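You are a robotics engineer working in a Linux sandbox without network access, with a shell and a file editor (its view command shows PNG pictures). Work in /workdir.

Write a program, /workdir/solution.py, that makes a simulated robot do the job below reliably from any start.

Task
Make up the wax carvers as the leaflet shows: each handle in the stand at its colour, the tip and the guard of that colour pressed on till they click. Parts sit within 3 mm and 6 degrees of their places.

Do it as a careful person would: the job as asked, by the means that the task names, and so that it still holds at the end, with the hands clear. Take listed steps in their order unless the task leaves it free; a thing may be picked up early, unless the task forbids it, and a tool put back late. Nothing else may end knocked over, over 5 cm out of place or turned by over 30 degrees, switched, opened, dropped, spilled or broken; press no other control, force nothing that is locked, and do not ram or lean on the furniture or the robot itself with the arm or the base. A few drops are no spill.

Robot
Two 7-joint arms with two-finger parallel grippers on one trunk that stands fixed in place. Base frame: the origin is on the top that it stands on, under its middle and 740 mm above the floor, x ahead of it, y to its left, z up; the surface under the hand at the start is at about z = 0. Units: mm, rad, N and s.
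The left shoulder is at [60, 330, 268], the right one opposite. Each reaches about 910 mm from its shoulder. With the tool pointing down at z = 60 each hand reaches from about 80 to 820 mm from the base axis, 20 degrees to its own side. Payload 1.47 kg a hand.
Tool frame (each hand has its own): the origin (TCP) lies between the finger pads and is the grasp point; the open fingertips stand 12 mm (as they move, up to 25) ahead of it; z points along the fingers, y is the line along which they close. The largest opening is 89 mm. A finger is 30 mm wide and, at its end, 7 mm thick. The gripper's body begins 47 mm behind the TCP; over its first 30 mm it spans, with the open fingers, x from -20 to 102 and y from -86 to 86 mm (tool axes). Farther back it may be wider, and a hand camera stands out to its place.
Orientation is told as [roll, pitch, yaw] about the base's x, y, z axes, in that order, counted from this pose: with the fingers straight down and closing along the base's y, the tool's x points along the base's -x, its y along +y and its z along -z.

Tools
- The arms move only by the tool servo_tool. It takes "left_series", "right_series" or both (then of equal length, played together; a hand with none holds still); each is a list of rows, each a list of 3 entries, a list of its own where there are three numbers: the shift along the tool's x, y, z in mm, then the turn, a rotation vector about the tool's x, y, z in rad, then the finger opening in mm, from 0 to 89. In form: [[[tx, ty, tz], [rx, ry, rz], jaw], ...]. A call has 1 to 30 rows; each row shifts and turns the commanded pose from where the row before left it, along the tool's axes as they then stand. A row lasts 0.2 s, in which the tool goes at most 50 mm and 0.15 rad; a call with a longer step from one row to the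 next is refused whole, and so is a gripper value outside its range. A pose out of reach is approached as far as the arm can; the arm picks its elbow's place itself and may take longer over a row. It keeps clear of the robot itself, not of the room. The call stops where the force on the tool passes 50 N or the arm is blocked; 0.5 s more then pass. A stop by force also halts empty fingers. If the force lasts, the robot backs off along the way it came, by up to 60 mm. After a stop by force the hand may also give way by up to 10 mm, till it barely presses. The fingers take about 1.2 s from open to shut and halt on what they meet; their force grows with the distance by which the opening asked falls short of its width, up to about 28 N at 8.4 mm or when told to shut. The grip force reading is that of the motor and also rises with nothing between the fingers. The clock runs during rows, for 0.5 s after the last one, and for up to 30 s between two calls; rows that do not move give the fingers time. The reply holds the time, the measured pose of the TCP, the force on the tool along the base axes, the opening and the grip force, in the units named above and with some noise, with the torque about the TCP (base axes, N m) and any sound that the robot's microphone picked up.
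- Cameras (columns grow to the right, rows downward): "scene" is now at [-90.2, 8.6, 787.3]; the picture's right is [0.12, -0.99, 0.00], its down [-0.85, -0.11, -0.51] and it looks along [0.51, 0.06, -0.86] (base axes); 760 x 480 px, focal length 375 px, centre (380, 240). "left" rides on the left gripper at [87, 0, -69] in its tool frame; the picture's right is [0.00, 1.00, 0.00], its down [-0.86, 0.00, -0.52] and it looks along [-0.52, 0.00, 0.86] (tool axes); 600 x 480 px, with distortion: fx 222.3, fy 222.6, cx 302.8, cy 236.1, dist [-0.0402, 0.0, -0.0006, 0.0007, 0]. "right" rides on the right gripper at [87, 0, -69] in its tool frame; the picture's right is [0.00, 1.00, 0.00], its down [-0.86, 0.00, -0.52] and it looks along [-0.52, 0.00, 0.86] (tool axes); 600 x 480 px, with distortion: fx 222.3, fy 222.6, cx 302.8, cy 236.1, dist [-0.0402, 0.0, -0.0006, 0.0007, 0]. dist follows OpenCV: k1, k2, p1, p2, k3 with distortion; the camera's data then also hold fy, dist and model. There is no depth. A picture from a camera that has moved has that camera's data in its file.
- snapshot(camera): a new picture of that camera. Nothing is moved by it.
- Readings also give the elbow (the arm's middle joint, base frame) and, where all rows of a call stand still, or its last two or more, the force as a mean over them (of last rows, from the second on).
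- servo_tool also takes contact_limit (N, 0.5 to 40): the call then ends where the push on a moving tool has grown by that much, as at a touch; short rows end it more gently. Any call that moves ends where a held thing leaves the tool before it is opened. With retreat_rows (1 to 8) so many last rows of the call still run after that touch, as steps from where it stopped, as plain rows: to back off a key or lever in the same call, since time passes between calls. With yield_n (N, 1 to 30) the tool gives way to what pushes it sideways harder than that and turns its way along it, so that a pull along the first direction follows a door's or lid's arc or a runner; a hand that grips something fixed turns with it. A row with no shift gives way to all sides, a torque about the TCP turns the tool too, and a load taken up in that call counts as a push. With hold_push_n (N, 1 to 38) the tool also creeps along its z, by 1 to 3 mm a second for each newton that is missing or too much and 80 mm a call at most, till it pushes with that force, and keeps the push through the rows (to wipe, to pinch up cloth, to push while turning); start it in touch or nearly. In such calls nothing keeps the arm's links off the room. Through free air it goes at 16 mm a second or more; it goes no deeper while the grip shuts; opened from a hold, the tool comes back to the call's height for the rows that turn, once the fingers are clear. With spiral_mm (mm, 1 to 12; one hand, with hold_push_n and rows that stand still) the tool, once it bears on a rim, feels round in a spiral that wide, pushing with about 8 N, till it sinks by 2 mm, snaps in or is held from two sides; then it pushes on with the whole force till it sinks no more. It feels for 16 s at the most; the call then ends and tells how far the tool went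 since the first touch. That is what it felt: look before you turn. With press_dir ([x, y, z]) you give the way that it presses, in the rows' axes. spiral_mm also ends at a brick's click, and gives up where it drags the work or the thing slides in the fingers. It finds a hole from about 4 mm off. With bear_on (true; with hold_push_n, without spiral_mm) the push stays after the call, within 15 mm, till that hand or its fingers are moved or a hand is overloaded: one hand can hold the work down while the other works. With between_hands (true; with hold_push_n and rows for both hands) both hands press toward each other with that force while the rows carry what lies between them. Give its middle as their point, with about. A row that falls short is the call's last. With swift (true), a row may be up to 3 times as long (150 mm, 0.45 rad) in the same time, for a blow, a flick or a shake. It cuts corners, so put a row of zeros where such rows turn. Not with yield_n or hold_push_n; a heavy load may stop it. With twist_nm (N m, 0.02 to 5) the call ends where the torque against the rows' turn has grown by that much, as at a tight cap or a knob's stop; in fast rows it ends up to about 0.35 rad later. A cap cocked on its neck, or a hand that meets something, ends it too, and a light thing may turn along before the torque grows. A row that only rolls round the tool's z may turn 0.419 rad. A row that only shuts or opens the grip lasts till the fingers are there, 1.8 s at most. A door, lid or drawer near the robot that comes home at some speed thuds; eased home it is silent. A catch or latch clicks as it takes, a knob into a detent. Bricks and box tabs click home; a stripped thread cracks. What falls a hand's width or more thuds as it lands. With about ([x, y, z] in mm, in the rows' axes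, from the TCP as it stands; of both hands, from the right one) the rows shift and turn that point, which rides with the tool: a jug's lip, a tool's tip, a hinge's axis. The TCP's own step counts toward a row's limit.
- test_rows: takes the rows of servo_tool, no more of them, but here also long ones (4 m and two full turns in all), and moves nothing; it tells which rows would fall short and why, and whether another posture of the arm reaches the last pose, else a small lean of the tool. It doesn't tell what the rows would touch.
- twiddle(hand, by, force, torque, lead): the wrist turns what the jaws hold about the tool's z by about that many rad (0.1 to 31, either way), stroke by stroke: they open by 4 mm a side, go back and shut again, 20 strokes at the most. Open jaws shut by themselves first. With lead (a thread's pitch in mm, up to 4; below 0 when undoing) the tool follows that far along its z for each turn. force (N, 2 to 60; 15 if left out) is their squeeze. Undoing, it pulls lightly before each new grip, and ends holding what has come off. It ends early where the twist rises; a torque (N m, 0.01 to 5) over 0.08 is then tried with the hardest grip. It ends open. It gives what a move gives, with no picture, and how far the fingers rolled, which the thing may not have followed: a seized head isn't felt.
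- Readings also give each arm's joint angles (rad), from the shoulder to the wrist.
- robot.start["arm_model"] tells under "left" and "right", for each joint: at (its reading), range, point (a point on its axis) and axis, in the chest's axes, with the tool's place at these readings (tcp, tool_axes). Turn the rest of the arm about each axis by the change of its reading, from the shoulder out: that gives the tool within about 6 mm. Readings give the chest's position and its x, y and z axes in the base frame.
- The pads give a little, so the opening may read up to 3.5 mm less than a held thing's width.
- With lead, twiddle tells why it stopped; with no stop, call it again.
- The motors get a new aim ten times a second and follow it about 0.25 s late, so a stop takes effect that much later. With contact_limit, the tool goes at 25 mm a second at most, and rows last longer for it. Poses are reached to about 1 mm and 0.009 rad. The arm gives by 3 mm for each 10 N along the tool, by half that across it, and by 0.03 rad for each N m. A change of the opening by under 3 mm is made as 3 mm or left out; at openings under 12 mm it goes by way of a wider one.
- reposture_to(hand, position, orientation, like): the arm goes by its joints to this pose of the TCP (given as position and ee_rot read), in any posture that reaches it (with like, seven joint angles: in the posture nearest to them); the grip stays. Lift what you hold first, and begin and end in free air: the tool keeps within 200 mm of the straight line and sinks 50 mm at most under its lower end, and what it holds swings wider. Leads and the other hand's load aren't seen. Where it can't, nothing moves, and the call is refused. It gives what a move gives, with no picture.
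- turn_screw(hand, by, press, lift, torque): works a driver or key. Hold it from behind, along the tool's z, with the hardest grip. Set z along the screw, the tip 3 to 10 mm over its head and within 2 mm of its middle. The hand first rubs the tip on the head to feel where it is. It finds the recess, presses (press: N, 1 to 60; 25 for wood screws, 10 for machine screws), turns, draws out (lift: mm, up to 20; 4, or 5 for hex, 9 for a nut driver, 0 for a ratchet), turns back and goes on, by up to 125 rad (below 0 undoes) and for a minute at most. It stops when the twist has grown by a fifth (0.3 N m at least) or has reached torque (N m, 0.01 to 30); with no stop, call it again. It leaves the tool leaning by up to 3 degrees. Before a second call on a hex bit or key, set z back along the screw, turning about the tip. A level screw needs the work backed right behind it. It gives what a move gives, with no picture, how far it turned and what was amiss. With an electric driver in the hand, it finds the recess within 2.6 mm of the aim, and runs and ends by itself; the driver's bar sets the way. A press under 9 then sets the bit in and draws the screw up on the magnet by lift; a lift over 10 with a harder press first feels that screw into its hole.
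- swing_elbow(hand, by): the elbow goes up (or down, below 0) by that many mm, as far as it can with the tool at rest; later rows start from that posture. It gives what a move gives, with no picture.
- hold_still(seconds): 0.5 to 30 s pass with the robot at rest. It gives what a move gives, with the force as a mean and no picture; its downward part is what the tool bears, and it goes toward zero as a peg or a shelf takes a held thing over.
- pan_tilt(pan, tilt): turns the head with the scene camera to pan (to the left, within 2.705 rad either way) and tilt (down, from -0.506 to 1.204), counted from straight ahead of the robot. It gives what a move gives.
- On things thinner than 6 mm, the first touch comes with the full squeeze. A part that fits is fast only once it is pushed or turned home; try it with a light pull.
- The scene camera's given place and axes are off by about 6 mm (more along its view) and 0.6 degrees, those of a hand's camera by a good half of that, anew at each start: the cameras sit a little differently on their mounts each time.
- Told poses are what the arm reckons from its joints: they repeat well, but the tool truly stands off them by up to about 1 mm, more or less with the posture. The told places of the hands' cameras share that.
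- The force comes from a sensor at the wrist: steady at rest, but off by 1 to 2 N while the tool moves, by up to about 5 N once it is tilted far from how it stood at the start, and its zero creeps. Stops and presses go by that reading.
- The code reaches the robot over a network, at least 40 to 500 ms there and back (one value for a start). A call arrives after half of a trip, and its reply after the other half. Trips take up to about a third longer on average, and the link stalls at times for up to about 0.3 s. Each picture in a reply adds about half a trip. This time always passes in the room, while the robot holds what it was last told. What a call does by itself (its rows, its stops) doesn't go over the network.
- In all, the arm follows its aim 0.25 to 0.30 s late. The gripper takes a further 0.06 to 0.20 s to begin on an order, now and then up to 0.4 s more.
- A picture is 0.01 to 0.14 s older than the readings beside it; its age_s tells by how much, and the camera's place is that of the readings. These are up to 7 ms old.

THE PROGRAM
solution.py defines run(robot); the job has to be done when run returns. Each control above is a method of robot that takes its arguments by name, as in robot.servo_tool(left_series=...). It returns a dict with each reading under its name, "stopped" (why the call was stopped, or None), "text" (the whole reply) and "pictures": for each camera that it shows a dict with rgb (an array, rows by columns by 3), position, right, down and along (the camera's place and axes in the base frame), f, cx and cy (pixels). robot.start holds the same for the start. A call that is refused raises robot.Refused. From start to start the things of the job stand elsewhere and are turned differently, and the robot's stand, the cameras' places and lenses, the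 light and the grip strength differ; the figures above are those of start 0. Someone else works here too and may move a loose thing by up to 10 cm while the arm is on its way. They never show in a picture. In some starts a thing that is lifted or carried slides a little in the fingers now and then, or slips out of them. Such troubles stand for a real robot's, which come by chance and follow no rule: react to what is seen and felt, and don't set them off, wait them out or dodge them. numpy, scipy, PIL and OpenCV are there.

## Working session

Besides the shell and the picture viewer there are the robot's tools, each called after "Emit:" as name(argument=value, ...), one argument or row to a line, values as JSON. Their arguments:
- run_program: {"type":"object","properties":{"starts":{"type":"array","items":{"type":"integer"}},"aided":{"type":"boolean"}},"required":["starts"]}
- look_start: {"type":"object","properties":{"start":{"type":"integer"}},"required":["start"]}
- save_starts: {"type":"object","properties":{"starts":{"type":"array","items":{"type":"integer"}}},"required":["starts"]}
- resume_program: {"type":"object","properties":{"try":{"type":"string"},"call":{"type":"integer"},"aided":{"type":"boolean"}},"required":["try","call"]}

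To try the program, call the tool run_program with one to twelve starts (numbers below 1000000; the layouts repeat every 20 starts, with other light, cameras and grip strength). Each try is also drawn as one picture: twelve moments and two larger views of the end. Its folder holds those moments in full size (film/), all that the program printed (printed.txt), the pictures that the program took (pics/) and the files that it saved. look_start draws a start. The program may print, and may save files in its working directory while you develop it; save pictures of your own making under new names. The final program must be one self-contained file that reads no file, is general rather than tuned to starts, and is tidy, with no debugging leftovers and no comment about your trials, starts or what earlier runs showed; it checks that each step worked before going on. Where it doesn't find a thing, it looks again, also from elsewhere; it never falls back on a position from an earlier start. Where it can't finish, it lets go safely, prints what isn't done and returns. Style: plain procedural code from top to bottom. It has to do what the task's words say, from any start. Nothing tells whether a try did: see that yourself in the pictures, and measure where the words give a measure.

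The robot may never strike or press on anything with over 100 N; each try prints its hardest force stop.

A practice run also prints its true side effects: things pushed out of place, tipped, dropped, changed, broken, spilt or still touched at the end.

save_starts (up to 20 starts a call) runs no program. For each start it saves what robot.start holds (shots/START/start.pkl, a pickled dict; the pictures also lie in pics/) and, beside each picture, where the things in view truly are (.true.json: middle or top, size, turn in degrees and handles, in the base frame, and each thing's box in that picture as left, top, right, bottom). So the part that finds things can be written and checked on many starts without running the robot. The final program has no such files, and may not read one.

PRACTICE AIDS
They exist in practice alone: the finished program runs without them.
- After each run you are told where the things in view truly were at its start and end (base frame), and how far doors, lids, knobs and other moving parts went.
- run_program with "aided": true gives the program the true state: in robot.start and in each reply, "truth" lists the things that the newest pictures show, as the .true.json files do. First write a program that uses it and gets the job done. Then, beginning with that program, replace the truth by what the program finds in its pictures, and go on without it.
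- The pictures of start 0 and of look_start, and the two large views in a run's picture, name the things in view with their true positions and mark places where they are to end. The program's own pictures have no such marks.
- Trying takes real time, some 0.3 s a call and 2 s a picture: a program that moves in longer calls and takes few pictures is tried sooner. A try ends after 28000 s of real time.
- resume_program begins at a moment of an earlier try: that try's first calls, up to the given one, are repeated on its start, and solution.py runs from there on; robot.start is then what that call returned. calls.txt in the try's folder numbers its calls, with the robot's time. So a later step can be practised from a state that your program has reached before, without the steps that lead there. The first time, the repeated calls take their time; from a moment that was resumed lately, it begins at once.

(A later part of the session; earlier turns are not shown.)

```bash
cd /workdir && wc -l src/*.py && cat src/10_head.py src/15_parts.py src/20_arm.py src/30_move.py
```

```text
   96 src/10_head.py
   50 src/15_parts.py
  124 src/20_arm.py
  192 src/30_move.py
  115 src/40_see.py
  119 src/50_room.py
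  277 src/60_find.py
  160 src/70_plan.py
  157 src/80_look.py
  320 src/85_work.py
  114 src/90_run.py
 1724 total
"""Makes up the wax carvers: handles into the stand, then the tips, then the guards.

Parts that lie are picked from above by one hand and passed to the other, which takes them end on.
Every part is set in with an upright hand, guided by the hand cameras and by touch.
Lengths are in mm and places in the base frame, unless a name or a comment says otherwise.
"""
import cv2
import numpy as np
from scipy import ndimage
from scipy.optimize import least_squares, linear_sum_assignment
from scipy.spatial.transform import Rotation

HANDS = ("left", "right")
OTHER = {"left": "right", "right": "left"}
X, Y, Z = np.eye(3)
TOOL_DOWN = np.diag([-1.0, 1.0, -1.0])
NO_BALLS = np.zeros((0, 4))
DICE = np.random.default_rng(0)

link = {}      # the robot and its newest reply
arms = {}      # for each hand: its model, commanded pose, camera mount and load
world = {}     # what has been found in the room


# ---------------------------------------------------------------- geometry

def unit(v):
    v = np.asarray(v, float)
    return v / np.maximum(np.linalg.norm(v, axis=-1, keepdims=True), 1e-12)


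def turn(rotvec):
    return Rotation.from_rotvec(rotvec).as_matrix()


def turn_between(a, b):
    """Rotation vector that takes the frame a to the frame b, in the base's axes."""
    return Rotation.from_matrix(b @ a.T).as_rotvec()


def heading(angle):
    return np.array([np.cos(angle), np.sin(angle), 0.0])


def frame(x, z):
    """Axes, as columns, with this z and with x as near to the given one as it can be."""
    z = unit(z)
    x = unit(x - z * (x @ z))
    return np.column_stack([x, np.cross(z, x), z])


def across(axis):
    """Two directions square to an axis and to each other."""
    return frame(np.eye(3)[np.argmin(np.abs(axis))], axis).T[:2]


def beads(a, b, radius, step=None):
    """A rod from a to b as a row of balls [x, y, z, radius]."""
    a, b = np.asarray(a, float), np.asarray(b, float)
    count = int(np.ceil(np.linalg.norm(b - a) / (step or 0.8 * radius))) + 1
    return np.column_stack([np.linspace(a, b, count), np.full(count, radius)])


def placed(balls, position, axes):
    return np.column_stack([balls[:, :3] @ axes.T + position, balls[:, 3]])


def specks(points):
    """Each point as a set of one ball without size."""
    return np.insert(np.asarray(points, float), 3, 0, -1)[..., None, :]


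def block(middle, angle, length, width, top):
    """An upright box as its faces [normal, offset]; its length lies along the heading."""
    normals = np.array([heading(angle), -heading(angle), heading(angle + np.pi / 2), -heading(angle + np.pi / 2), Z])
    reach = np.array([length / 2, length / 2, width / 2, width / 2, top])
    return np.column_stack([normals, normals[:, :2] @ np.asarray(middle)[:2] + reach])


def gap_to_solids(balls, solids):
    """Least gap between balls (..., n, 4) and convex solids."""
    gap = np.full(balls.shape[:-2], 1e3)
    for faces in solids:
        outside = (balls[..., :3] @ faces[:, :3].T - faces[:, 3]).max(-1)
        gap = np.minimum(gap, (outside - balls[..., 3]).min(-1))
    return gap


def gap_to_balls(balls, others):
    """Least gap between balls (..., n, 4) and other balls (..., m, 4)."""
    if others.shape[-2] == 0:
        return np.full(balls.shape[:-2], 1e3)
    a, b = balls[..., :3], others[..., :3]
    square = (a * a).sum(-1)[..., :, None] + (b * b).sum(-1)[..., None, :] - 2 * a @ np.swapaxes(b, -1, -2)
    return (np.sqrt(np.maximum(square, 0)) - balls[..., :, None, 3] - others[..., None, :, 3]).min((-1, -2))



# ---------------------------------------------------------------- the parts

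COLOURS = ("red", "brown", "yellow", "blue", "purple")
# Each part as round lengths (from, to, radius, look), counted along its axis from its foot.
SHAPES = {"handle": ((0, 85, 6.5, "paint"), (85, 97, 5.0, "brass")),
          "tip": ((0, 11, 1.5, "steel"), (11, 25, 5.0, "paint"), (25, 43, 1.1, "steel"), (43, 54, 4.0, "blade")),
          "guard": ((0, 34, 8.0, "paint"), (34, 58, 8.0, "clear"), (58, 63, 8.0, "paint"))}
ROUNDING = {"handle": 2.0, "tip": 1.5, "guard": 1.0}   # radius of the edges at the ends of the paint
BOARDS = {"tip block": (200, 40, 20), "guard board": (200, 40, 12), "handle rest": (190, 70, 7)}   # length, width, height
STAND_TOP, HOLE_PITCH, DOT_OFFSET = 44.0, 48.0, 18.0
LEAFLET_WIDTH, LEAFLET_HEIGHT, LEAFLET_LEAN = 420.0, 270.0, np.radians(24)


def part_balls(part):
    rods = []
    for low, high, radius, _ in SHAPES[part["kind"]]:
        inset = 0.6 * min(radius, (high - low) / 2)
        rods.append(beads(part["foot"] + (low + inset) * part["axis"], part["foot"] + (high - inset) * part["axis"], radius, max(radius, 4)))
    return np.vstack(rods)


def painted_length(part):
    return next(length[:3] for length in SHAPES[part["kind"]] if length[3] == "paint")


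def middle_of(thing):
    """The middle of a part's main painted length, or of a board's underside."""
    return thing["foot"] + thing["axis"] * (0 if thing["kind"] in BOARDS else np.mean(painted_length(thing)[:2]))


def board_solids(board):
    """A board with its ribs or pegs; a board's axis lies along its length."""
    angle, aside = np.arctan2(board["axis"][1], board["axis"][0]), np.cross(Z, board["axis"])
    solids = [block(board["foot"], angle, *BOARDS[board["kind"]])]
    if board["kind"] == "handle rest":
        solids += [block(board["foot"] + side * aside, angle, 190, 8, 22) for side in (-25, 25)]
    if board["kind"] == "guard board":
        solids += [block(board["foot"] + along * board["axis"], angle, 9, 9, 28) for along in range(-80, 81, 40)]
    return solids


def solids():
    return list(world["solids"].values()) + [solid for board in world["boards"].values() for solid in board_solids(board)]


def resting_parts(but=None):
    """The parts whose places are known and that no hand holds."""
    return [part for part in world["parts"].values() if part is not but and "foot" in part and "hand" not in part]

# ---------------------------------------------------------------- the robot's shape and postures

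# Rods (joints before it, one end, other end, radius) of the left arm with all joints at zero, from its shoulder.
ARM_RODS = [(0, (0, 0, -240), (0, 0, -110), 48), (1, (0, 0, -100), (0, 15, 0), 50),
            (2, (0, 0, 0), (0, -85, 0), 48), (2, (0, -85, 0), (0, -85, 125), 48), (2, (0, -85, 125), (0, 0, 125), 48),
            (3, (0, 0, 150), (10, -10, 290), 48), (3, (10, -10, 290), (52, 0, 293), 48),
            (4, (52, 0, 293), (52, 75, 293), 45), (4, (52, 75, 293), (-25, 75, 400), 42),
            (4, (-25, 75, 400), (-25, 0, 400), 42), (4, (-25, 0, 400), (-25, 0, 520), 42),
            (5, (-25, 0, 520), (-25, 55, 635), 40), (6, (-25, 0, 635), (-101, 0, 625), 44),
            (6, (-101, 0, 625), (-101, 0, 710), 42)]
CAMERA_POST = np.vstack([beads((0, 0, 110), (-150, 0, 720), 28), beads((0, 0, 0), (0, 0, 50), 50)]
                        + [beads((-100, side, 97), (62, side, 97), 17) for side in (-20, 0, 20)])
# The gripper's body with its camera, in the tool's axes.
PALM = np.vstack([beads((x, -40, -59), (x, 40, -59), 13) for x in (-11, 11)]
                 + [beads((0, -24, z), (0, 24, z), radius) for z, radius in ((-80, 31), (-105, 35), (-130, 38))]
                 + [beads((40, 0, -120), (85, 0, -90), 9), beads((95, -4, -83), (95, 4, -83), 20), beads((-40, 0, -92), (-40, 0, -112), 23)])


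def finger_balls(jaw):
    """The two fingers and their links, in the tool's axes."""
    half, back = jaw / 2, 13 * (jaw / 89) ** 2.5
    rods = [beads((-11.5, half + 3.5, z - back), (11.5, half + 3.5, z - back), 3.5, 4) for z in (21.5, 16.5)]
    rods += [beads((-9, half + 6.5, z - back), (9, half + 6.5, z - back), 6.5, 6) for z in (9, 0, -9)]
    rods += [beads((x, half + 13, -20 - back), (x, 0.4 * half + 16, -44), 9) for x in (-6, 6)]
    rods.append(beads((0, half + 15, -22 - back), (0, 0.85 * half + 45, -44 - 2 * back), 8))
    one = np.vstack(rods)
    return np.vstack([one, one * [1, -1, 1, 1]])


def read_arm_model(hand):
    """Turns the told joint axes back to the zero posture, from which all others are reckoned."""
    start = link["robot"].start
    told = start["arm_model"][hand]
    axes, shift = np.eye(3), np.array([0, 0, start["chest position"][2]], float)
    points, directions = [], []
    for point, axis, angle in zip(told["point"], told["axis"], told["at"]):
        points.append(axes @ point + shift)
        directions.append(np.round(axes @ axis))
        undo = turn(-angle * unit(axes @ axis))
        axes, shift = undo @ axes, undo @ (shift - points[-1]) + points[-1]
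    mirror = np.array([1, np.sign(points[0][1]), 1])
    rods = [beads(points[0] + mirror * a, points[0] + mirror * b, radius, radius) for _, a, b, radius in ARM_RODS]
    arms[hand] = {"points": np.array(points), "directions": np.array(directions), "range": np.array(told["range"]),
                  "tcp": axes @ told["tcp"] + shift, "tool": np.round(axes @ np.array(told["tool_axes"]).T),
                  "balls": np.vstack(rods), "owner": np.repeat([rod[0] for rod in ARM_RODS], [len(r) for r in rods]),
                  "load": NO_BALLS, "trail": []}


def link_frames(hand, postures):
    """How each link is turned and shifted from the zero posture; postures has a row of seven angles each."""
    arm = arms[hand]
    axes, shifts = [np.tile(np.eye(3), (len(postures), 1, 1))], [np.zeros((len(postures), 3))]
    for point, direction, angles in zip(arm["points"], arm["directions"], np.transpose(postures)):
        axes.append(axes[-1] @ turn(angles[:, None] * direction))
        shifts.append(shifts[-1] + (axes[-2] - axes[-1]) @ point)
    return np.stack(axes, 1), np.stack(shifts, 1)


def postures_for(hand, position, axes):
    """The family of postures that give a tool pose, taken along the last joint's angle."""
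    arm = arms[hand]
    shoulder, sense = arm["points"][0], arm["directions"][0, 2]
    upper, fore = arm["points"][3] - shoulder, arm["points"][5] - arm["points"][3]
    q7 = np.arange(-2.95, 2.96, 0.04)
    wrist_axes = axes @ arm["tool"].T @ turn(-sense * q7[:, None] * Z)
    reach = position - wrist_axes @ (arm["tcp"] - arm["points"][5]) - shoulder
    bend = ((reach ** 2).sum(1) - upper @ upper - fore @ fore) / (2 * np.linalg.norm(upper) * np.linalg.norm(fore))
    q4 = np.arccos(np.clip(bend, -1, 1)) + np.arctan2(upper[0], upper[2]) - np.arctan2(fore[0], fore[2])
    elbow = turn(q4[:, None] * Y)
    line, line_zero, hinge = unit(reach), unit(upper + elbow @ fore), wrist_axes @ Y
    along = (line_zero * (elbow @ Z)).sum(1)
    side_zero = unit(elbow @ Z - along[:, None] * line_zero)
    tip = (line * hinge).sum(1)
    first = unit(hinge - tip[:, None] * line)
    share = -along * tip / np.sqrt(np.maximum((1 - along ** 2) * (1 - tip ** 2), 1e-12))
    solved = (np.abs(bend) < 0.995) & (np.abs(share) < 1)
    found = []
    for sign in (1, -1):
        side = share[:, None] * first + sign * np.sqrt(np.maximum(1 - share ** 2, 0))[:, None] * np.cross(line, first)
        ball = np.stack([line, side, np.cross(line, side)], 2) @ np.stack([line_zero, side_zero, np.cross(line_zero, side_zero)], 1)
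        rest = np.swapaxes(ball @ elbow, 1, 2) @ wrist_axes
        q5, q6 = sense * np.arctan2(-rest[:, 0, 1], rest[:, 1, 1]), np.arctan2(-rest[:, 2, 0], rest[:, 2, 2])
        for flip in (1, -1):
            q1 = sense * np.arctan2(flip * ball[:, 1, 2], flip * ball[:, 0, 2])
            q2 = flip * np.arccos(np.clip(ball[:, 2, 2], -1, 1))
            q3 = sense * np.arctan2(flip * ball[:, 2, 1], -flip * ball[:, 2, 0])
            found.append(np.column_stack([q1, q2, q3, q4, q5, q6, q7])[solved])
    found = np.vstack(found)
    return found[within_range(hand, found) & (np.abs(found[:, [0, 2, 4]]) < [2.3, 1.5, 1.7]).all(1) & (found[:, 1] < 1.35)]


def within_range(hand, postures, margin=0.07):
    limits = arms[hand]["range"]
    return ((postures > limits[:, 0] + margin) & (postures < limits[:, 1] - margin)).all(1)


def follow(hand, posture, position, axes):
    """The postures that the arm passes on a straight move of its tool; None if it can't get there."""
    arm, passed = arms[hand], [np.array(posture, float)]
    for _ in range(120):
        turns, shifts = (part[0] for part in link_frames(hand, passed[-1][None]))
        tcp = turns[7] @ arm["tcp"] + shifts[7]
        error = np.r_[(position - tcp) / 200, turn_between(turns[7] @ arm["tool"], axes)]
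        if np.linalg.norm(error) < 0.004:
            return np.array(passed) if within_range(hand, np.array(passed), 0.03).all() else None
        directions = np.einsum("nij,nj->ni", turns[:7], arm["directions"])
        levers = tcp - np.einsum("nij,nj->ni", turns[:7], arm["points"]) - shifts[:7]
        jacobian = np.vstack([np.cross(directions, levers).T / 200, directions.T])
        step = jacobian.T @ np.linalg.solve(jacobian @ jacobian.T + 1e-4 * np.eye(6), error)
        passed.append(passed[-1] + step * min(1, 0.08 / np.abs(step).max()))
    return None


def arm_balls(hand, postures, jaw):
    """The balls of the arm's links, and those of its hand with the load, in each posture."""
    arm = arms[hand]
    turns, shifts = link_frames(hand, postures)
    links = np.einsum("nkij,kj->nki", turns[:, arm["owner"]], arm["balls"][:, :3]) + shifts[:, arm["owner"]]
    gripper = placed(np.vstack([PALM, finger_balls(jaw)[::3], arm["load"]]), arm["tcp"], arm["tool"])
    carried = gripper[:, :3] @ np.swapaxes(turns[:, 7], 1, 2) + shifts[:, 7, None]
    return tuple(np.concatenate([centres, np.broadcast_to(radii[:, None], centres.shape[:2] + (1,))], 2)
                 for centres, radii in ((links, arm["balls"][:, 3]), (carried, gripper[:, 3])))


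# ---------------------------------------------------------------- planning and making moves

PARKED = np.array([-0.1, -0.55, 0, 1.75, 0, 1.9, 0])


def command(name, **arguments):
    """Calls the robot; keeps its readings and whether it heard a click."""
    reply = getattr(link["robot"], name)(**arguments)
    if "left_position" in reply:
        link["reply"] = reply
    link["clicked"] |= any("snap" in line or "click" in line for line in reply["text"].splitlines() if line.startswith("heard"))
    return reply


def measured_pose(hand):
    reply = link["reply"]
    return np.array(reply[hand + "_position"], float), Rotation.from_euler("xyz", reply[hand + "_ee_rot"]).as_matrix() @ TOOL_DOWN


def posture(hand):
    return np.array(link["reply"][hand + "_joint angles"], float)


def pose_of(hand, angles):
    turns, shifts = link_frames(hand, np.array([angles]))
    return turns[0, 7] @ arms[hand]["tcp"] + shifts[0, 7], turns[0, 7] @ arms[hand]["tool"]


def thing_gap(balls, but=None):
    """Least gap between balls (..., n, 4) and the room with everything in it, but for one part."""
    return np.minimum(gap_to_solids(balls, solids()), gap_to_balls(balls, np.vstack([NO_BALLS, *map(part_balls, resting_parts(but))])))


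def bulk(hand, angles):
    """The balls of an arm in a posture, without its fingers and load."""
    links, gripper = arm_balls(hand, np.array([angles]), 0)
    return np.vstack([links[0], gripper[0, :len(PALM)]])


def body_gap(hand, postures, jaw, other=None):
    """Least gap of an arm to the room and to the rest of the robot; the hand's gap to the things is left out."""
    links, gripper = arm_balls(hand, postures, jaw)
    owner = arms[hand]["owner"]
    rest = other if other is not None else np.hstack(arm_balls(OTHER[hand], posture(OTHER[hand])[None], arms[OTHER[hand]]["jaw"]))[0]
    swinging = np.concatenate([links[:, owner >= 2], gripper], 1)
    outer = np.concatenate([links[:, owner >= 5], gripper], 1)
    return np.minimum.reduce([thing_gap(links[:, owner >= 2]), gap_to_balls(swinging, CAMERA_POST),
                              gap_to_balls(swinging, rest), gap_to_balls(outer, links[:, owner <= 2])])


def plan_posture(hand, poses, jaw=None, other=None, least=8.0):
    """A posture at the first pose from which straight moves lead clear through all the others; else None."""
    jaw = arms[hand]["jaw"] if jaw is None else jaw
    options = postures_for(hand, *poses[-1])
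    if len(options) == 0:
        return None
    options = options[::1 + len(options) // 50]
    gaps = body_gap(hand, options, jaw, other)
    cost = (np.maximum(45 - gaps, 0) / 15) ** 2 + 0.5 * (options[:, [2, 4]] ** 2).sum(1) + 0.1 * np.abs(options - posture(hand)).sum(1)
    cost += 20 * np.maximum(options[:, 3] - 2.98, 0) + 2 * np.maximum(0.35 - np.abs(options[:, 5]), 0)
    for index in [i for i in np.argsort(cost) if gaps[i] > least][:12:2]:
        passed = options[index][None]
        for pose in poses[-2::-1]:
            onward = follow(hand, passed[-1], *pose)
            if onward is None:
                break
            passed = np.vstack([passed, onward])
        else:
            if body_gap(hand, passed, jaw, other).min() > least and within_range(hand, passed[-1:])[0]:
                return passed[-1]
    return None


def sweep_is_clear(hand, a, b):
    """Whether the way by the joints from a to b leaves room enough; near its ends, no more is asked for than there is."""
    span = np.abs(b - a).max()
    share = np.linspace(0, 1, int(span / 0.07) + 3)
    postures, jaw = a + share[:, None] * (b - a), arms[hand]["jaw"]
    gaps = np.minimum(body_gap(hand, postures, jaw), thing_gap(arm_balls(hand, postures, jaw)[1]))
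    asked = np.minimum(np.minimum(gaps[0] + 12 * span * share, gaps[-1] + 12 * span * (1 - share)) - 2, 20)
    return gaps[-1] > 3 and (gaps >= asked).all()


def waypoints(hand, start, goal):
    """Clear postures that might lead from one posture to another, the likeliest first."""
    raised = [follow(hand, end, pose_of(hand, end)[0] + rise * Z, pose_of(hand, end)[1]) for rise in (50, 120) for end in (start, goal)]
    vias = [passed[-1] for passed in raised if passed is not None] + arms[hand]["trail"][-6:]
    vias += [np.array([swing, lean, 0, bend, 0, np.pi - lean - bend, (start[6] + goal[6]) / 2])
             for swing in ((start[0] + goal[0]) / 2, start[0], goal[0], 0.0) for lean, bend in ((-0.5, 2.0), (-0.7, 2.3), (-0.2, 1.6), (-0.7, 1.6))]
    vias += list(start + DICE.uniform(0, 1, (30, 7)) * (goal - start) + DICE.normal(0, 0.25, (30, 7)))
    vias.sort(key=lambda via: np.linalg.norm(via - start) + np.linalg.norm(via - goal))
    vias += [end + DICE.normal(0, spread, 7) for spread in np.linspace(0.1, 0.5, 90) for end in (start, goal)]
    vias, jaw = np.array(vias), arms[hand]["jaw"]
    return vias[within_range(hand, vias) & (np.minimum(body_gap(hand, vias, jaw), thing_gap(arm_balls(hand, vias, jaw)[1])) > 22)]


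def route(hand, goal):
    """Postures to pass on the way to the goal posture, or None. Ways are grown from both ends until they meet."""
    start = posture(hand)
    if sweep_is_clear(hand, start, goal):
        return [goal]
    trees = [[start]], [[goal]]
    for via in waypoints(hand, start, goal) if sweep_is_clear(hand, goal, goal) else ():
        joined = []
        for tree in trees:
            nearest = tree[:1] + sorted(tree[1:], key=lambda way: 0.3 * len(way) + np.abs(way[-1] - via).max())[:2]
            joined.append(next((way + [via] for way in nearest if sweep_is_clear(hand, way[-1], via)), None))
            if joined[-1]:
                tree.append(joined[-1])
        if all(joined):
            return joined[0][1:] + joined[1][-2::-1]
    return None


def go_to_posture(hand, goal):
    """Returns whether the arm found a clear way there."""
    way = None if goal is None else route(hand, goal)
    if way is None:
        return False
    refusals = 0
    while way:
        position, axes = pose_of(hand, way[0])
        try:
            reply = command("reposture_to", hand=hand, position=position.tolist(), like=way[0].tolist(),
                            orientation=Rotation.from_matrix(axes @ TOOL_DOWN).as_euler("xyz").tolist())
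        except link["robot"].Refused:
            refusals += 1
            if refusals > 5:
                return False
            if refusals % 2 == 0:
                way.insert(0, (posture(hand) + way[0]) / 2)
            continue
        arms[hand]["trail"].append(way.pop(0))
        arms[hand].update(parked=False, aim=measured_pose(hand) if reply["stopped"] else (position, axes))
        if reply["stopped"]:
            raise RuntimeError(f"the {hand} arm was {reply['stopped']}")
    return True


def travel(hand, poses):
    """Goes to the first pose, in a posture from which straight moves lead on through the others. Returns whether it could."""
    return go_to_posture(hand, plan_posture(hand, poses))


def park(hand):
    """Raises an arm on its own side, out of the other's way and the head camera's view; the other goes first if it bars the way."""
    for each in (hand, OTHER[hand], hand):
        if not arms[hand].get("parked") and not arms[each].get("parked"):
            arms[each]["parked"] = go_to_posture(each, PARKED)
    if not arms[hand]["parked"]:
        raise RuntimeError(f"the {hand} arm has no clear way up")


def outward(hand, place):
    """The heading from an arm's foot to a place."""
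    return np.arctan2(*(place - arms[hand]["points"][0])[1::-1])


def hand_balls(hand, pose, jaw=None):
    return placed(np.vstack([PALM, finger_balls(arms[hand]["jaw"] if jaw is None else jaw), arms[hand]["load"]]), *pose)


def rows_between(start, goal, jaw, step):
    (position, axes), (target, target_axes) = start, goal
    rotvec = axes.T @ turn_between(axes, target_axes)
    count = int(np.ceil(max(np.linalg.norm(target - position) / step, np.linalg.norm(rotvec) / 0.12, 1)))
    return [[((axes @ turn(rotvec * i / count)).T @ (target - position) / count).tolist(), (rotvec / count).tolist(), float(jaw)]
            for i in range(count)]


def glide(hand, position, axes=None, step=30.0, **options):
    """Moves the tool in a straight line. Returns why it stopped short, or None; a stop is a failure unless it was asked for."""
    arm = arms[hand]
    goal = (np.asarray(position, float), arm["aim"][1] if axes is None else axes)
    rows = rows_between(arm["aim"], goal, arm["jaw"], step)
    arm["parked"] = False
    for first in range(0, len(rows), 30):
        reply = command("servo_tool", **{hand + "_series": rows[first:first + 30]}, **options)
        if reply["stopped"]:
            arm["aim"] = measured_pose(hand)
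            if not options:
                raise RuntimeError(f"the {hand} hand was {reply['stopped']}")
            return reply["stopped"]
    arm["aim"] = goal
    return None


def set_jaw(hand, jaw):
    arms[hand]["jaw"] = float(jaw)
    return command("servo_tool", **{hand + "_series": [[[0, 0, 0], [0, 0, 0], float(jaw)]]})[hand + "_width"]
```

```bash
cd /workdir && cat src/85_work.py
```

```text
# ---------------------------------------------------------------- handling the parts

def held_pose(part):
    position, axes = measured_pose(part["hand"])
    return position + axes @ part["grip"][0], axes @ part["grip"][1]


def note_grip(part, hand, grip):
    part.update(hand=hand, grip=grip)
    arms[hand]["load"] = part_balls(dict(part, foot=grip[0], axis=grip[1]))


def note_release(part):
    """Notes that a part has left the hand, where the hand had it."""
    part["foot"], part["axis"] = held_pose(part)
    arms[part.pop("hand")]["load"] = NO_BALLS


def is_held(part):
    return "hand" in part and link["reply"][part["hand"] + "_width"] > WIDTH[part["kind"]] - 5


def check_held(part):
    if not is_held(part):
        raise RuntimeError("it slipped from the fingers")


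def fit_held(part, views):
    """Measures how a held part sits between the pads, where it can only slide and turn along them."""
    check_held(part)
    position, axes = measured_pose(part["hand"])
    foot, axis = held_pose(part)
    pinch = foot + axis * ((position + 12 * axes[:, 2] - foot) @ axis)

    def fitted(guess, shift, tilt):
        return refine(guess, views, [shift * axes[:, 0], shift * axes[:, 2], 0.4 * axes[:, 1]], [tilt * axes[:, 1]], pinch)
    guess = dict(part, foot=foot, axis=axis, trust=0.5)
    fits = [fitted(guess, 1.5, 0.03)] + [fitted(fitted(guess, 5, tilt), 1.5, 0.03) for tilt in (0.03, 0.3)[:len(views)]]
    fit = max(fits, key=lambda fit: fit["match"] - 0.003 * np.linalg.norm(fit["foot"] - foot))
    note_grip(part, part["hand"], (axes.T @ (fit["foot"] - position), axes.T @ fit["axis"]))
    return fit


def follow_slide(part, view):
    """Measures in the holding hand's own picture how a hanging part has shifted in the fingers. Returns whether that explains the picture."""
    check_held(part)
    (foot, axis), axes = held_pose(part), measured_pose(part["hand"])[1]
    ways = np.array([part["grip"][1], np.cross(part["grip"][1], Y), Y])
    shifts = np.stack(np.meshgrid(np.arange(-20, 6.1, 0.5), np.arange(-3.5, 3.6, 0.5), [-0.4, 0.4]), -1).reshape(-1, 3)
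    matches = outline_match(view, dict(part, trust=0.5), foot + shifts @ ways @ axes.T, np.tile(axis, (len(shifts), 1)), 1.2)
    doubts = link.get("a", 0.006) * np.abs(np.maximum(shifts[:, 0], -4)) + link.get("b", 0.003) * np.abs(shifts[:, 1])
    shift = shifts[np.argmax(matches - doubts)] * [1, 1, 0]
    link["dbg"] = (*shift[:2], matches.max())
    note_grip(part, part["hand"], (part["grip"][0] + shift @ ways, part["grip"][1]))
    return matches.max() > 0.42 and shift[0] < 6


def steer(hand, pose, **options):
    """Glides so that the measured pose, not the commanded one, becomes the one given."""
    (aim, aim_axes), (position, axes) = arms[hand]["aim"], measured_pose(hand)
    return glide(hand, pose[0] + aim - position, pose[1] @ axes.T @ aim_axes, **options)


def pick_up(part, first):
    """Looks closely at a part, takes it and lifts it. Returns what can follow."""
    views = look_twice(middle_of(part), 160, first)
    if len(views) < 2:
        raise RuntimeError("no hand gets a close look at it")
    refresh(part, views)
    if "foot" not in part:
        raise RuntimeError("it is no longer where it was")
    plan = plan_pick(part)
    if plan is None:
        raise RuntimeError("there is no room to take it")
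    _, hand, use, grip, jaw, toward = plan
    park(OTHER[hand])
    set_jaw(hand, jaw)
    pose = pose_for(grip, part["foot"], part["axis"], toward)
    if not travel(hand, [drawn_back(pose), pose]):
        raise RuntimeError("there is no clear way to it")
    fit = refine(part, [snap(hand)], [1.5 * X, 1.5 * Y], [] if is_end_on(grip) else [0.03 * Z])
    if fit["match"] < 0.7 * LEAST_MATCH:
        forget(part)
        raise RuntimeError("it is no longer where it was")
    part.update(fit)
    pose = pose_for(grip, part["foot"], part["axis"], toward)
    steer(hand, drawn_back(pose, 50))
    if not steer(hand, drawn_back(pose, 8), contact_limit=7):
        steer(hand, pose, step=2.5, contact_limit=6)
    short = np.linalg.norm(measured_pose(hand)[0] - pose[0])
    if short > 3.5:
        raise RuntimeError("the fingers met something on the way to it")
    width = set_jaw(hand, 0)
    if abs(width + 1 - (63 if jaw > 63 else WIDTH[part["kind"]])) > 3.5:
        set_jaw(hand, jaw)
        raise RuntimeError("the fingers didn't get hold of it")
    note_grip(part, hand, (grip[0] + Z * ((pose[0] - measured_pose(hand)[0]) @ pose[1][:, 2]), grip[1]))
    glide(hand, arms[hand]["aim"][0] + 25 * Z, step=8)
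    glide(hand, arms[hand]["aim"][0] + 45 * Z)
    check_held(part)
    return use


def set_down(part):
    """Puts a held part down on a free piece of the table, in reach of both hands."""
    hand, (foot, axis) = part["hand"], part["grip"]
    middle = foot + axis * SHAPES[part["kind"]][-1][1] / 2
    places = level_grid((340, 0), (200, 420), 0, 20).reshape(-1, 3)
    room = np.minimum(gap_to_solids(specks(places + 4 * Z), [solid for solid in solids() if solid is not world["solids"]["table"]]),
                      gap_to_balls(specks(places), np.vstack([NO_BALLS, *map(part_balls, resting_parts())])))
    reach = np.array([np.linalg.norm((places - arms[each]["points"][0])[:, :2], axis=1) for each in HANDS]).min(0)
    cost = np.maximum(75 - room, 0) + np.maximum(270 - reach, 0) / 3 + np.linalg.norm(places - arms[hand]["aim"][0], axis=1) / 25
    balls = np.vstack([finger_balls(link["reply"][hand + "_width"]), part_balls(dict(part, foot=foot, axis=axis))])
    for place in places[np.argsort(cost)][:25]:
        for swing in (0, 0.8, -0.8):
            toward = heading(outward(hand, place) + swing)
            axes = pose_for(part["grip"], place, Z, toward)[1] if is_end_on(part["grip"]) else pose_for(part["grip"], place, toward, Z)[1]
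            axes = axes if axes[:, 0] @ toward > -0.3 else turn(np.pi * Z) @ axes
            position = (place - axes @ middle) * [1, 1, 0] - (balls[:, :3] @ axes[2] - balls[:, 3]).min() * Z
            pose = (position, axes)
            if thing_gap(placed(PALM, *pose)) > 8 and travel(hand, [raised(pose, 60), pose]):
                steer(hand, raised(pose, 14))
                steer(hand, raised(pose, -2), step=2, contact_limit=3)
                note_release(part)
                set_jaw(hand, min(link["reply"][hand + "_width"] + 12, 89))
                glide(hand, drawn_back(arms[hand]["aim"], 60)[0], step=20)
                return
    raise RuntimeError("there is no room to put it down")


def is_reversed(part, views):
    """Whether a held yellow handle has its socket, which tells its ends apart for sure, at the end taken for its foot."""
    if (part["kind"], part["colour"]) != ("handle", "yellow"):
        return False
    foot, axis = held_pose(part)
    seen = [[find_socket(view, end, axis) is not None for view in views if unit(view["position"] - end) @ facing > 0.3 and in_picture(view, end, 20)]
            for end, facing in ((foot, -axis), (foot + 97 * axis, axis))]
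    return not any(seen[1]) and (any(seen[0]) or len(seen[1]) > 0)


def hand_over(part):
    """Holds a part out, and the other hand takes it end on. Returns False if it sits so in the fingers that this can't be done."""
    giver, taker = part["hand"], OTHER[part["hand"]]
    for _ in range(3):
        park(taker)
        meeting = plan_meeting(giver, part, part["grip"])
        if meeting is None:
            return False
        angles, grip, jaw, toward = meeting
        if not go_to_posture(giver, angles):
            raise RuntimeError("there is no clear way to the other hand")
        check_held(part)
        set_jaw(taker, jaw)
        planned = pose_for(grip, *held_pose(part), toward)
        if not go_to_posture(taker, plan_posture(taker, [drawn_back(planned), planned], other=bulk(giver, posture(giver)))):
            raise RuntimeError("the other hand has no clear way to it")
        views = [snap(giver), snap(taker)]
        fit_held(part, views)
        if is_reversed(part, views):
            note_grip(part, giver, (part["grip"][0] + 97 * part["grip"][1], -part["grip"][1]))
            continue
        pose = pose_for(grip, *held_pose(part), toward)
        if np.linalg.norm(turn_between(planned[1], pose[1])) < 0.25:
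            break
    else:
        return False
    holding = placed(finger_balls(WIDTH[part["kind"]]), *measured_pose(giver))
    shy = next((shy for shy in range(13) if gap_to_balls(placed(finger_balls(jaw), *drawn_back(pose, shy)), holding) > 1), None)
    if shy is None or part["kind"] == "tip" and shy > 3:
        return False
    pose = drawn_back(pose, shy)
    steer(taker, drawn_back(pose, 48))
    steer(taker, pose, contact_limit=6)
    if np.linalg.norm(measured_pose(taker)[0] - pose[0]) > 6 or abs(set_jaw(taker, 0) + 1 - WIDTH[part["kind"]]) > 3.5:
        set_jaw(taker, jaw)
        glide(taker, drawn_back(pose)[0])
        raise RuntimeError("the other hand didn't get hold of it")
    foot, axis = held_pose(part)
    position, axes = measured_pose(taker)
    arms[giver]["load"] = NO_BALLS
    note_grip(part, taker, (axes.T @ (foot - position) * [1, 0, 1], unit(axes.T @ axis * [1, 0, 1])))
    set_jaw(giver, WIDTH[part["kind"]] + 16)
    glide(giver, drawn_back(arms[giver]["aim"], 50)[0], step=20)
    check_held(part)
    return True


def upright_at(part, place, z, toward):
    """The tool's pose that has a held part upright over a place, with its foot at z."""
    return pose_for(part["grip"], place * [1, 1, 0] + z * Z, Z, toward)


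def foot_height(part):
    return held_pose(part)[0][2]


def lower_in(part, toward):
    """Lowers a handle into its hole or a guard over its tip, feeling round where it meets an edge. Returns whether it got in."""
    hand, kind, hole = part["hand"], part["kind"], hole_of(part["hand"], part)
    inside = SEAT[kind] + (6 if kind == "handle" else 8)
    steer(hand, upright_at(part, hole, RIM[kind] + 7, toward), step=8)
    if not steer(hand, upright_at(part, hole, RIM[kind] - 5, toward), step=1.5, contact_limit=5):
        steer(hand, upright_at(part, hole, SEAT[kind] + 3, toward), step=3, contact_limit=6)
    if foot_height(part) > inside:
        check_held(part)
        command("servo_tool", **{hand + "_series": [[[0, 0, 0], [0, 0, 0], 0.0]] * 5}, hold_push_n=10, press_dir=(-part["grip"][1]).tolist(), spiral_mm=5)
        arms[hand]["aim"] = measured_pose(hand)
    check_held(part)
    return SEAT[kind] - 7 < foot_height(part) < inside


def tap_in(tip, toward):
    """Tries a tip's foot at and round the place where its socket is seen; sliding would drag the handle along. Returns whether it got in."""
    hand, top = tip["hand"], hole_of(tip["hand"], tip) + RIM["tip"] * Z
    for along, aside in ((0, 0), (1.1, 0), (-1.1, 0), (0.5, 0.9), (-0.5, -0.9), (2.2, 0), (-2.2, 0), (-0.5, 0.9), (0.5, -0.9)):
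        steer(hand, upright_at(tip, top, RIM["tip"] + 20, toward), step=8)
        socket = find_socket(snap(hand), top, Z)
        place = (top if socket is None else socket) + along * toward + aside * np.cross(Z, toward)
        steer(hand, upright_at(tip, place, RIM["tip"] + 4, toward), step=6)
        touched = steer(hand, upright_at(tip, place, SEAT["tip"] - 4, toward), step=1, contact_limit=7)
        check_held(tip)
        if touched and RIM["tip"] - 6 < foot_height(tip) < RIM["tip"] - 1.8:
            steer(hand, upright_at(tip, place, SEAT["tip"], toward), step=1, contact_limit=14)
        if link["clicked"] or not touched or foot_height(tip) < RIM["tip"] - 6:
            return link["clicked"] or bool(touched)
    return False


def press_home(hand):
    """Pushes down a little further each time until a click is heard, the push is at its limit or the part only slides."""
    start, rest = arms[hand]["aim"], link["reply"][hand + "_ft_force"][2]
    for depth in np.arange(2.5, 15.1, 1.25):
        push = link["reply"][hand + "_ft_force"][2] - rest
        if link["clicked"] or push > 36 or depth > 0.35 * push + 8:
            break
        glide(hand, start[0] - depth * Z)


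def press_tip_again(tip, toward):
    """After a push without a click: takes a new grip and pushes again, if the tip is in its socket. Returns whether it is."""
    hand, top = tip["hand"], hole_of(tip["hand"], tip) + RIM["tip"] * Z
    position, axes = measured_pose(hand)
    steer(hand, raised((position, axes), 22), step=6)
    if find_socket(snap(hand), top, Z) is not None:
        return False
    steer(hand, (position, axes), step=2, contact_limit=8)
    for _ in range(2):
        if not link["clicked"]:
            set_jaw(hand, OPENINGS["tip"][1])
            steer(hand, upright_at(tip, top, SEAT["tip"] + 3, toward))
            set_jaw(hand, 0)
            press_home(hand)
    return True


def press_on_top(hand, guard, toward):
    """Presses a guard home with the tips of the shut fingers, for it slides between the pads under a hard push."""
    top = hole_of(hand, guard) + (SEAT["guard"] + 63) * Z
    set_jaw(hand, 0)
    for pitch in (0, 12, -12, 25, -25):
        pose = pose_for(grip_at(pitch, 0, 25, 11.5 * np.sign(pitch)), top, Z, toward)
        if not link["clicked"] and travel(hand, [raised(pose, 30), pose]):
            steer(hand, raised(pose, -4), step=2, contact_limit=5)
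            press_home(hand)
            steer(hand, raised(pose, 40), step=15)
            return


def set_in(part):
    """Brings a part that is held end on over its place, sets it in and lets go. Returns False if its grip doesn't allow that."""
    hand, watcher, kind = part["hand"], OTHER[part["hand"]], part["kind"]
    toward = plan_setting(hand, part, part["grip"])
    if toward is None:
        return False
    hole, above = hole_of(hand, part), RIM[kind] + 22
    poses = [upright_at(part, hole, z, toward) for z in (above, SEAT[kind])]
    if not travel(hand, poses):
        park(watcher)
        if not travel(hand, poses):
            raise RuntimeError("there is no clear way to the stand")
    link["clicked"], watching = False, False
    for attempt in range(4):
        if attempt or not follow_slide(part, snap(hand)):
            watching = watching or watch(watcher, [hole + above * Z], toward)
            fit_held(part, [snap(each) for each in (hand, watcher)[:1 + watching]])
        if not is_end_on(part["grip"]) or plan_posture(hand, [upright_at(part, hole, z, toward) for z in (above, SEAT[kind])]) is None:
            return False
        steer(hand, upright_at(part, hole, above, toward), step=10)
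        if tap_in(part, toward) if kind == "tip" else lower_in(part, toward):
            if kind != "handle":
                press_home(hand)
            if kind != "tip" or link["clicked"] or press_tip_again(part, toward):
                break
        glide(hand, measured_pose(hand)[0] + (above - foot_height(part)) * Z, step=10)
    else:
        raise RuntimeError("it doesn't go in")
    note_release(part)
    part.update(foot=hole + SEAT[kind] * Z, axis=Z)
    set_jaw(hand, OPENINGS[kind][0])
    glide(hand, arms[hand]["aim"][0] + 65 * Z, step=15)
    if not link["clicked"]:
        check_seat(hand, part, toward)
    part["home"] = True
    if watching:
        park(hand)
    return True


def check_seat(hand, part, toward):
    """Looks whether a part that has given no click stands in its place; a guard that does is pressed on further."""
    view = snap(hand)
    if not (part["kind"] == "handle" and find_socket(view, part["foot"] + 97 * Z, Z) is not None):
        if not is_seen(part, [view] + look_twice(middle_of(part), 200, hand)):
            forget(part)
            raise RuntimeError("it isn't to be seen in its place")
    for _ in range(2 * (part["kind"] == "guard")):
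        press_on_top(hand, part, toward)
    part["silent"] = part["kind"] != "handle" and not link["clicked"]
```

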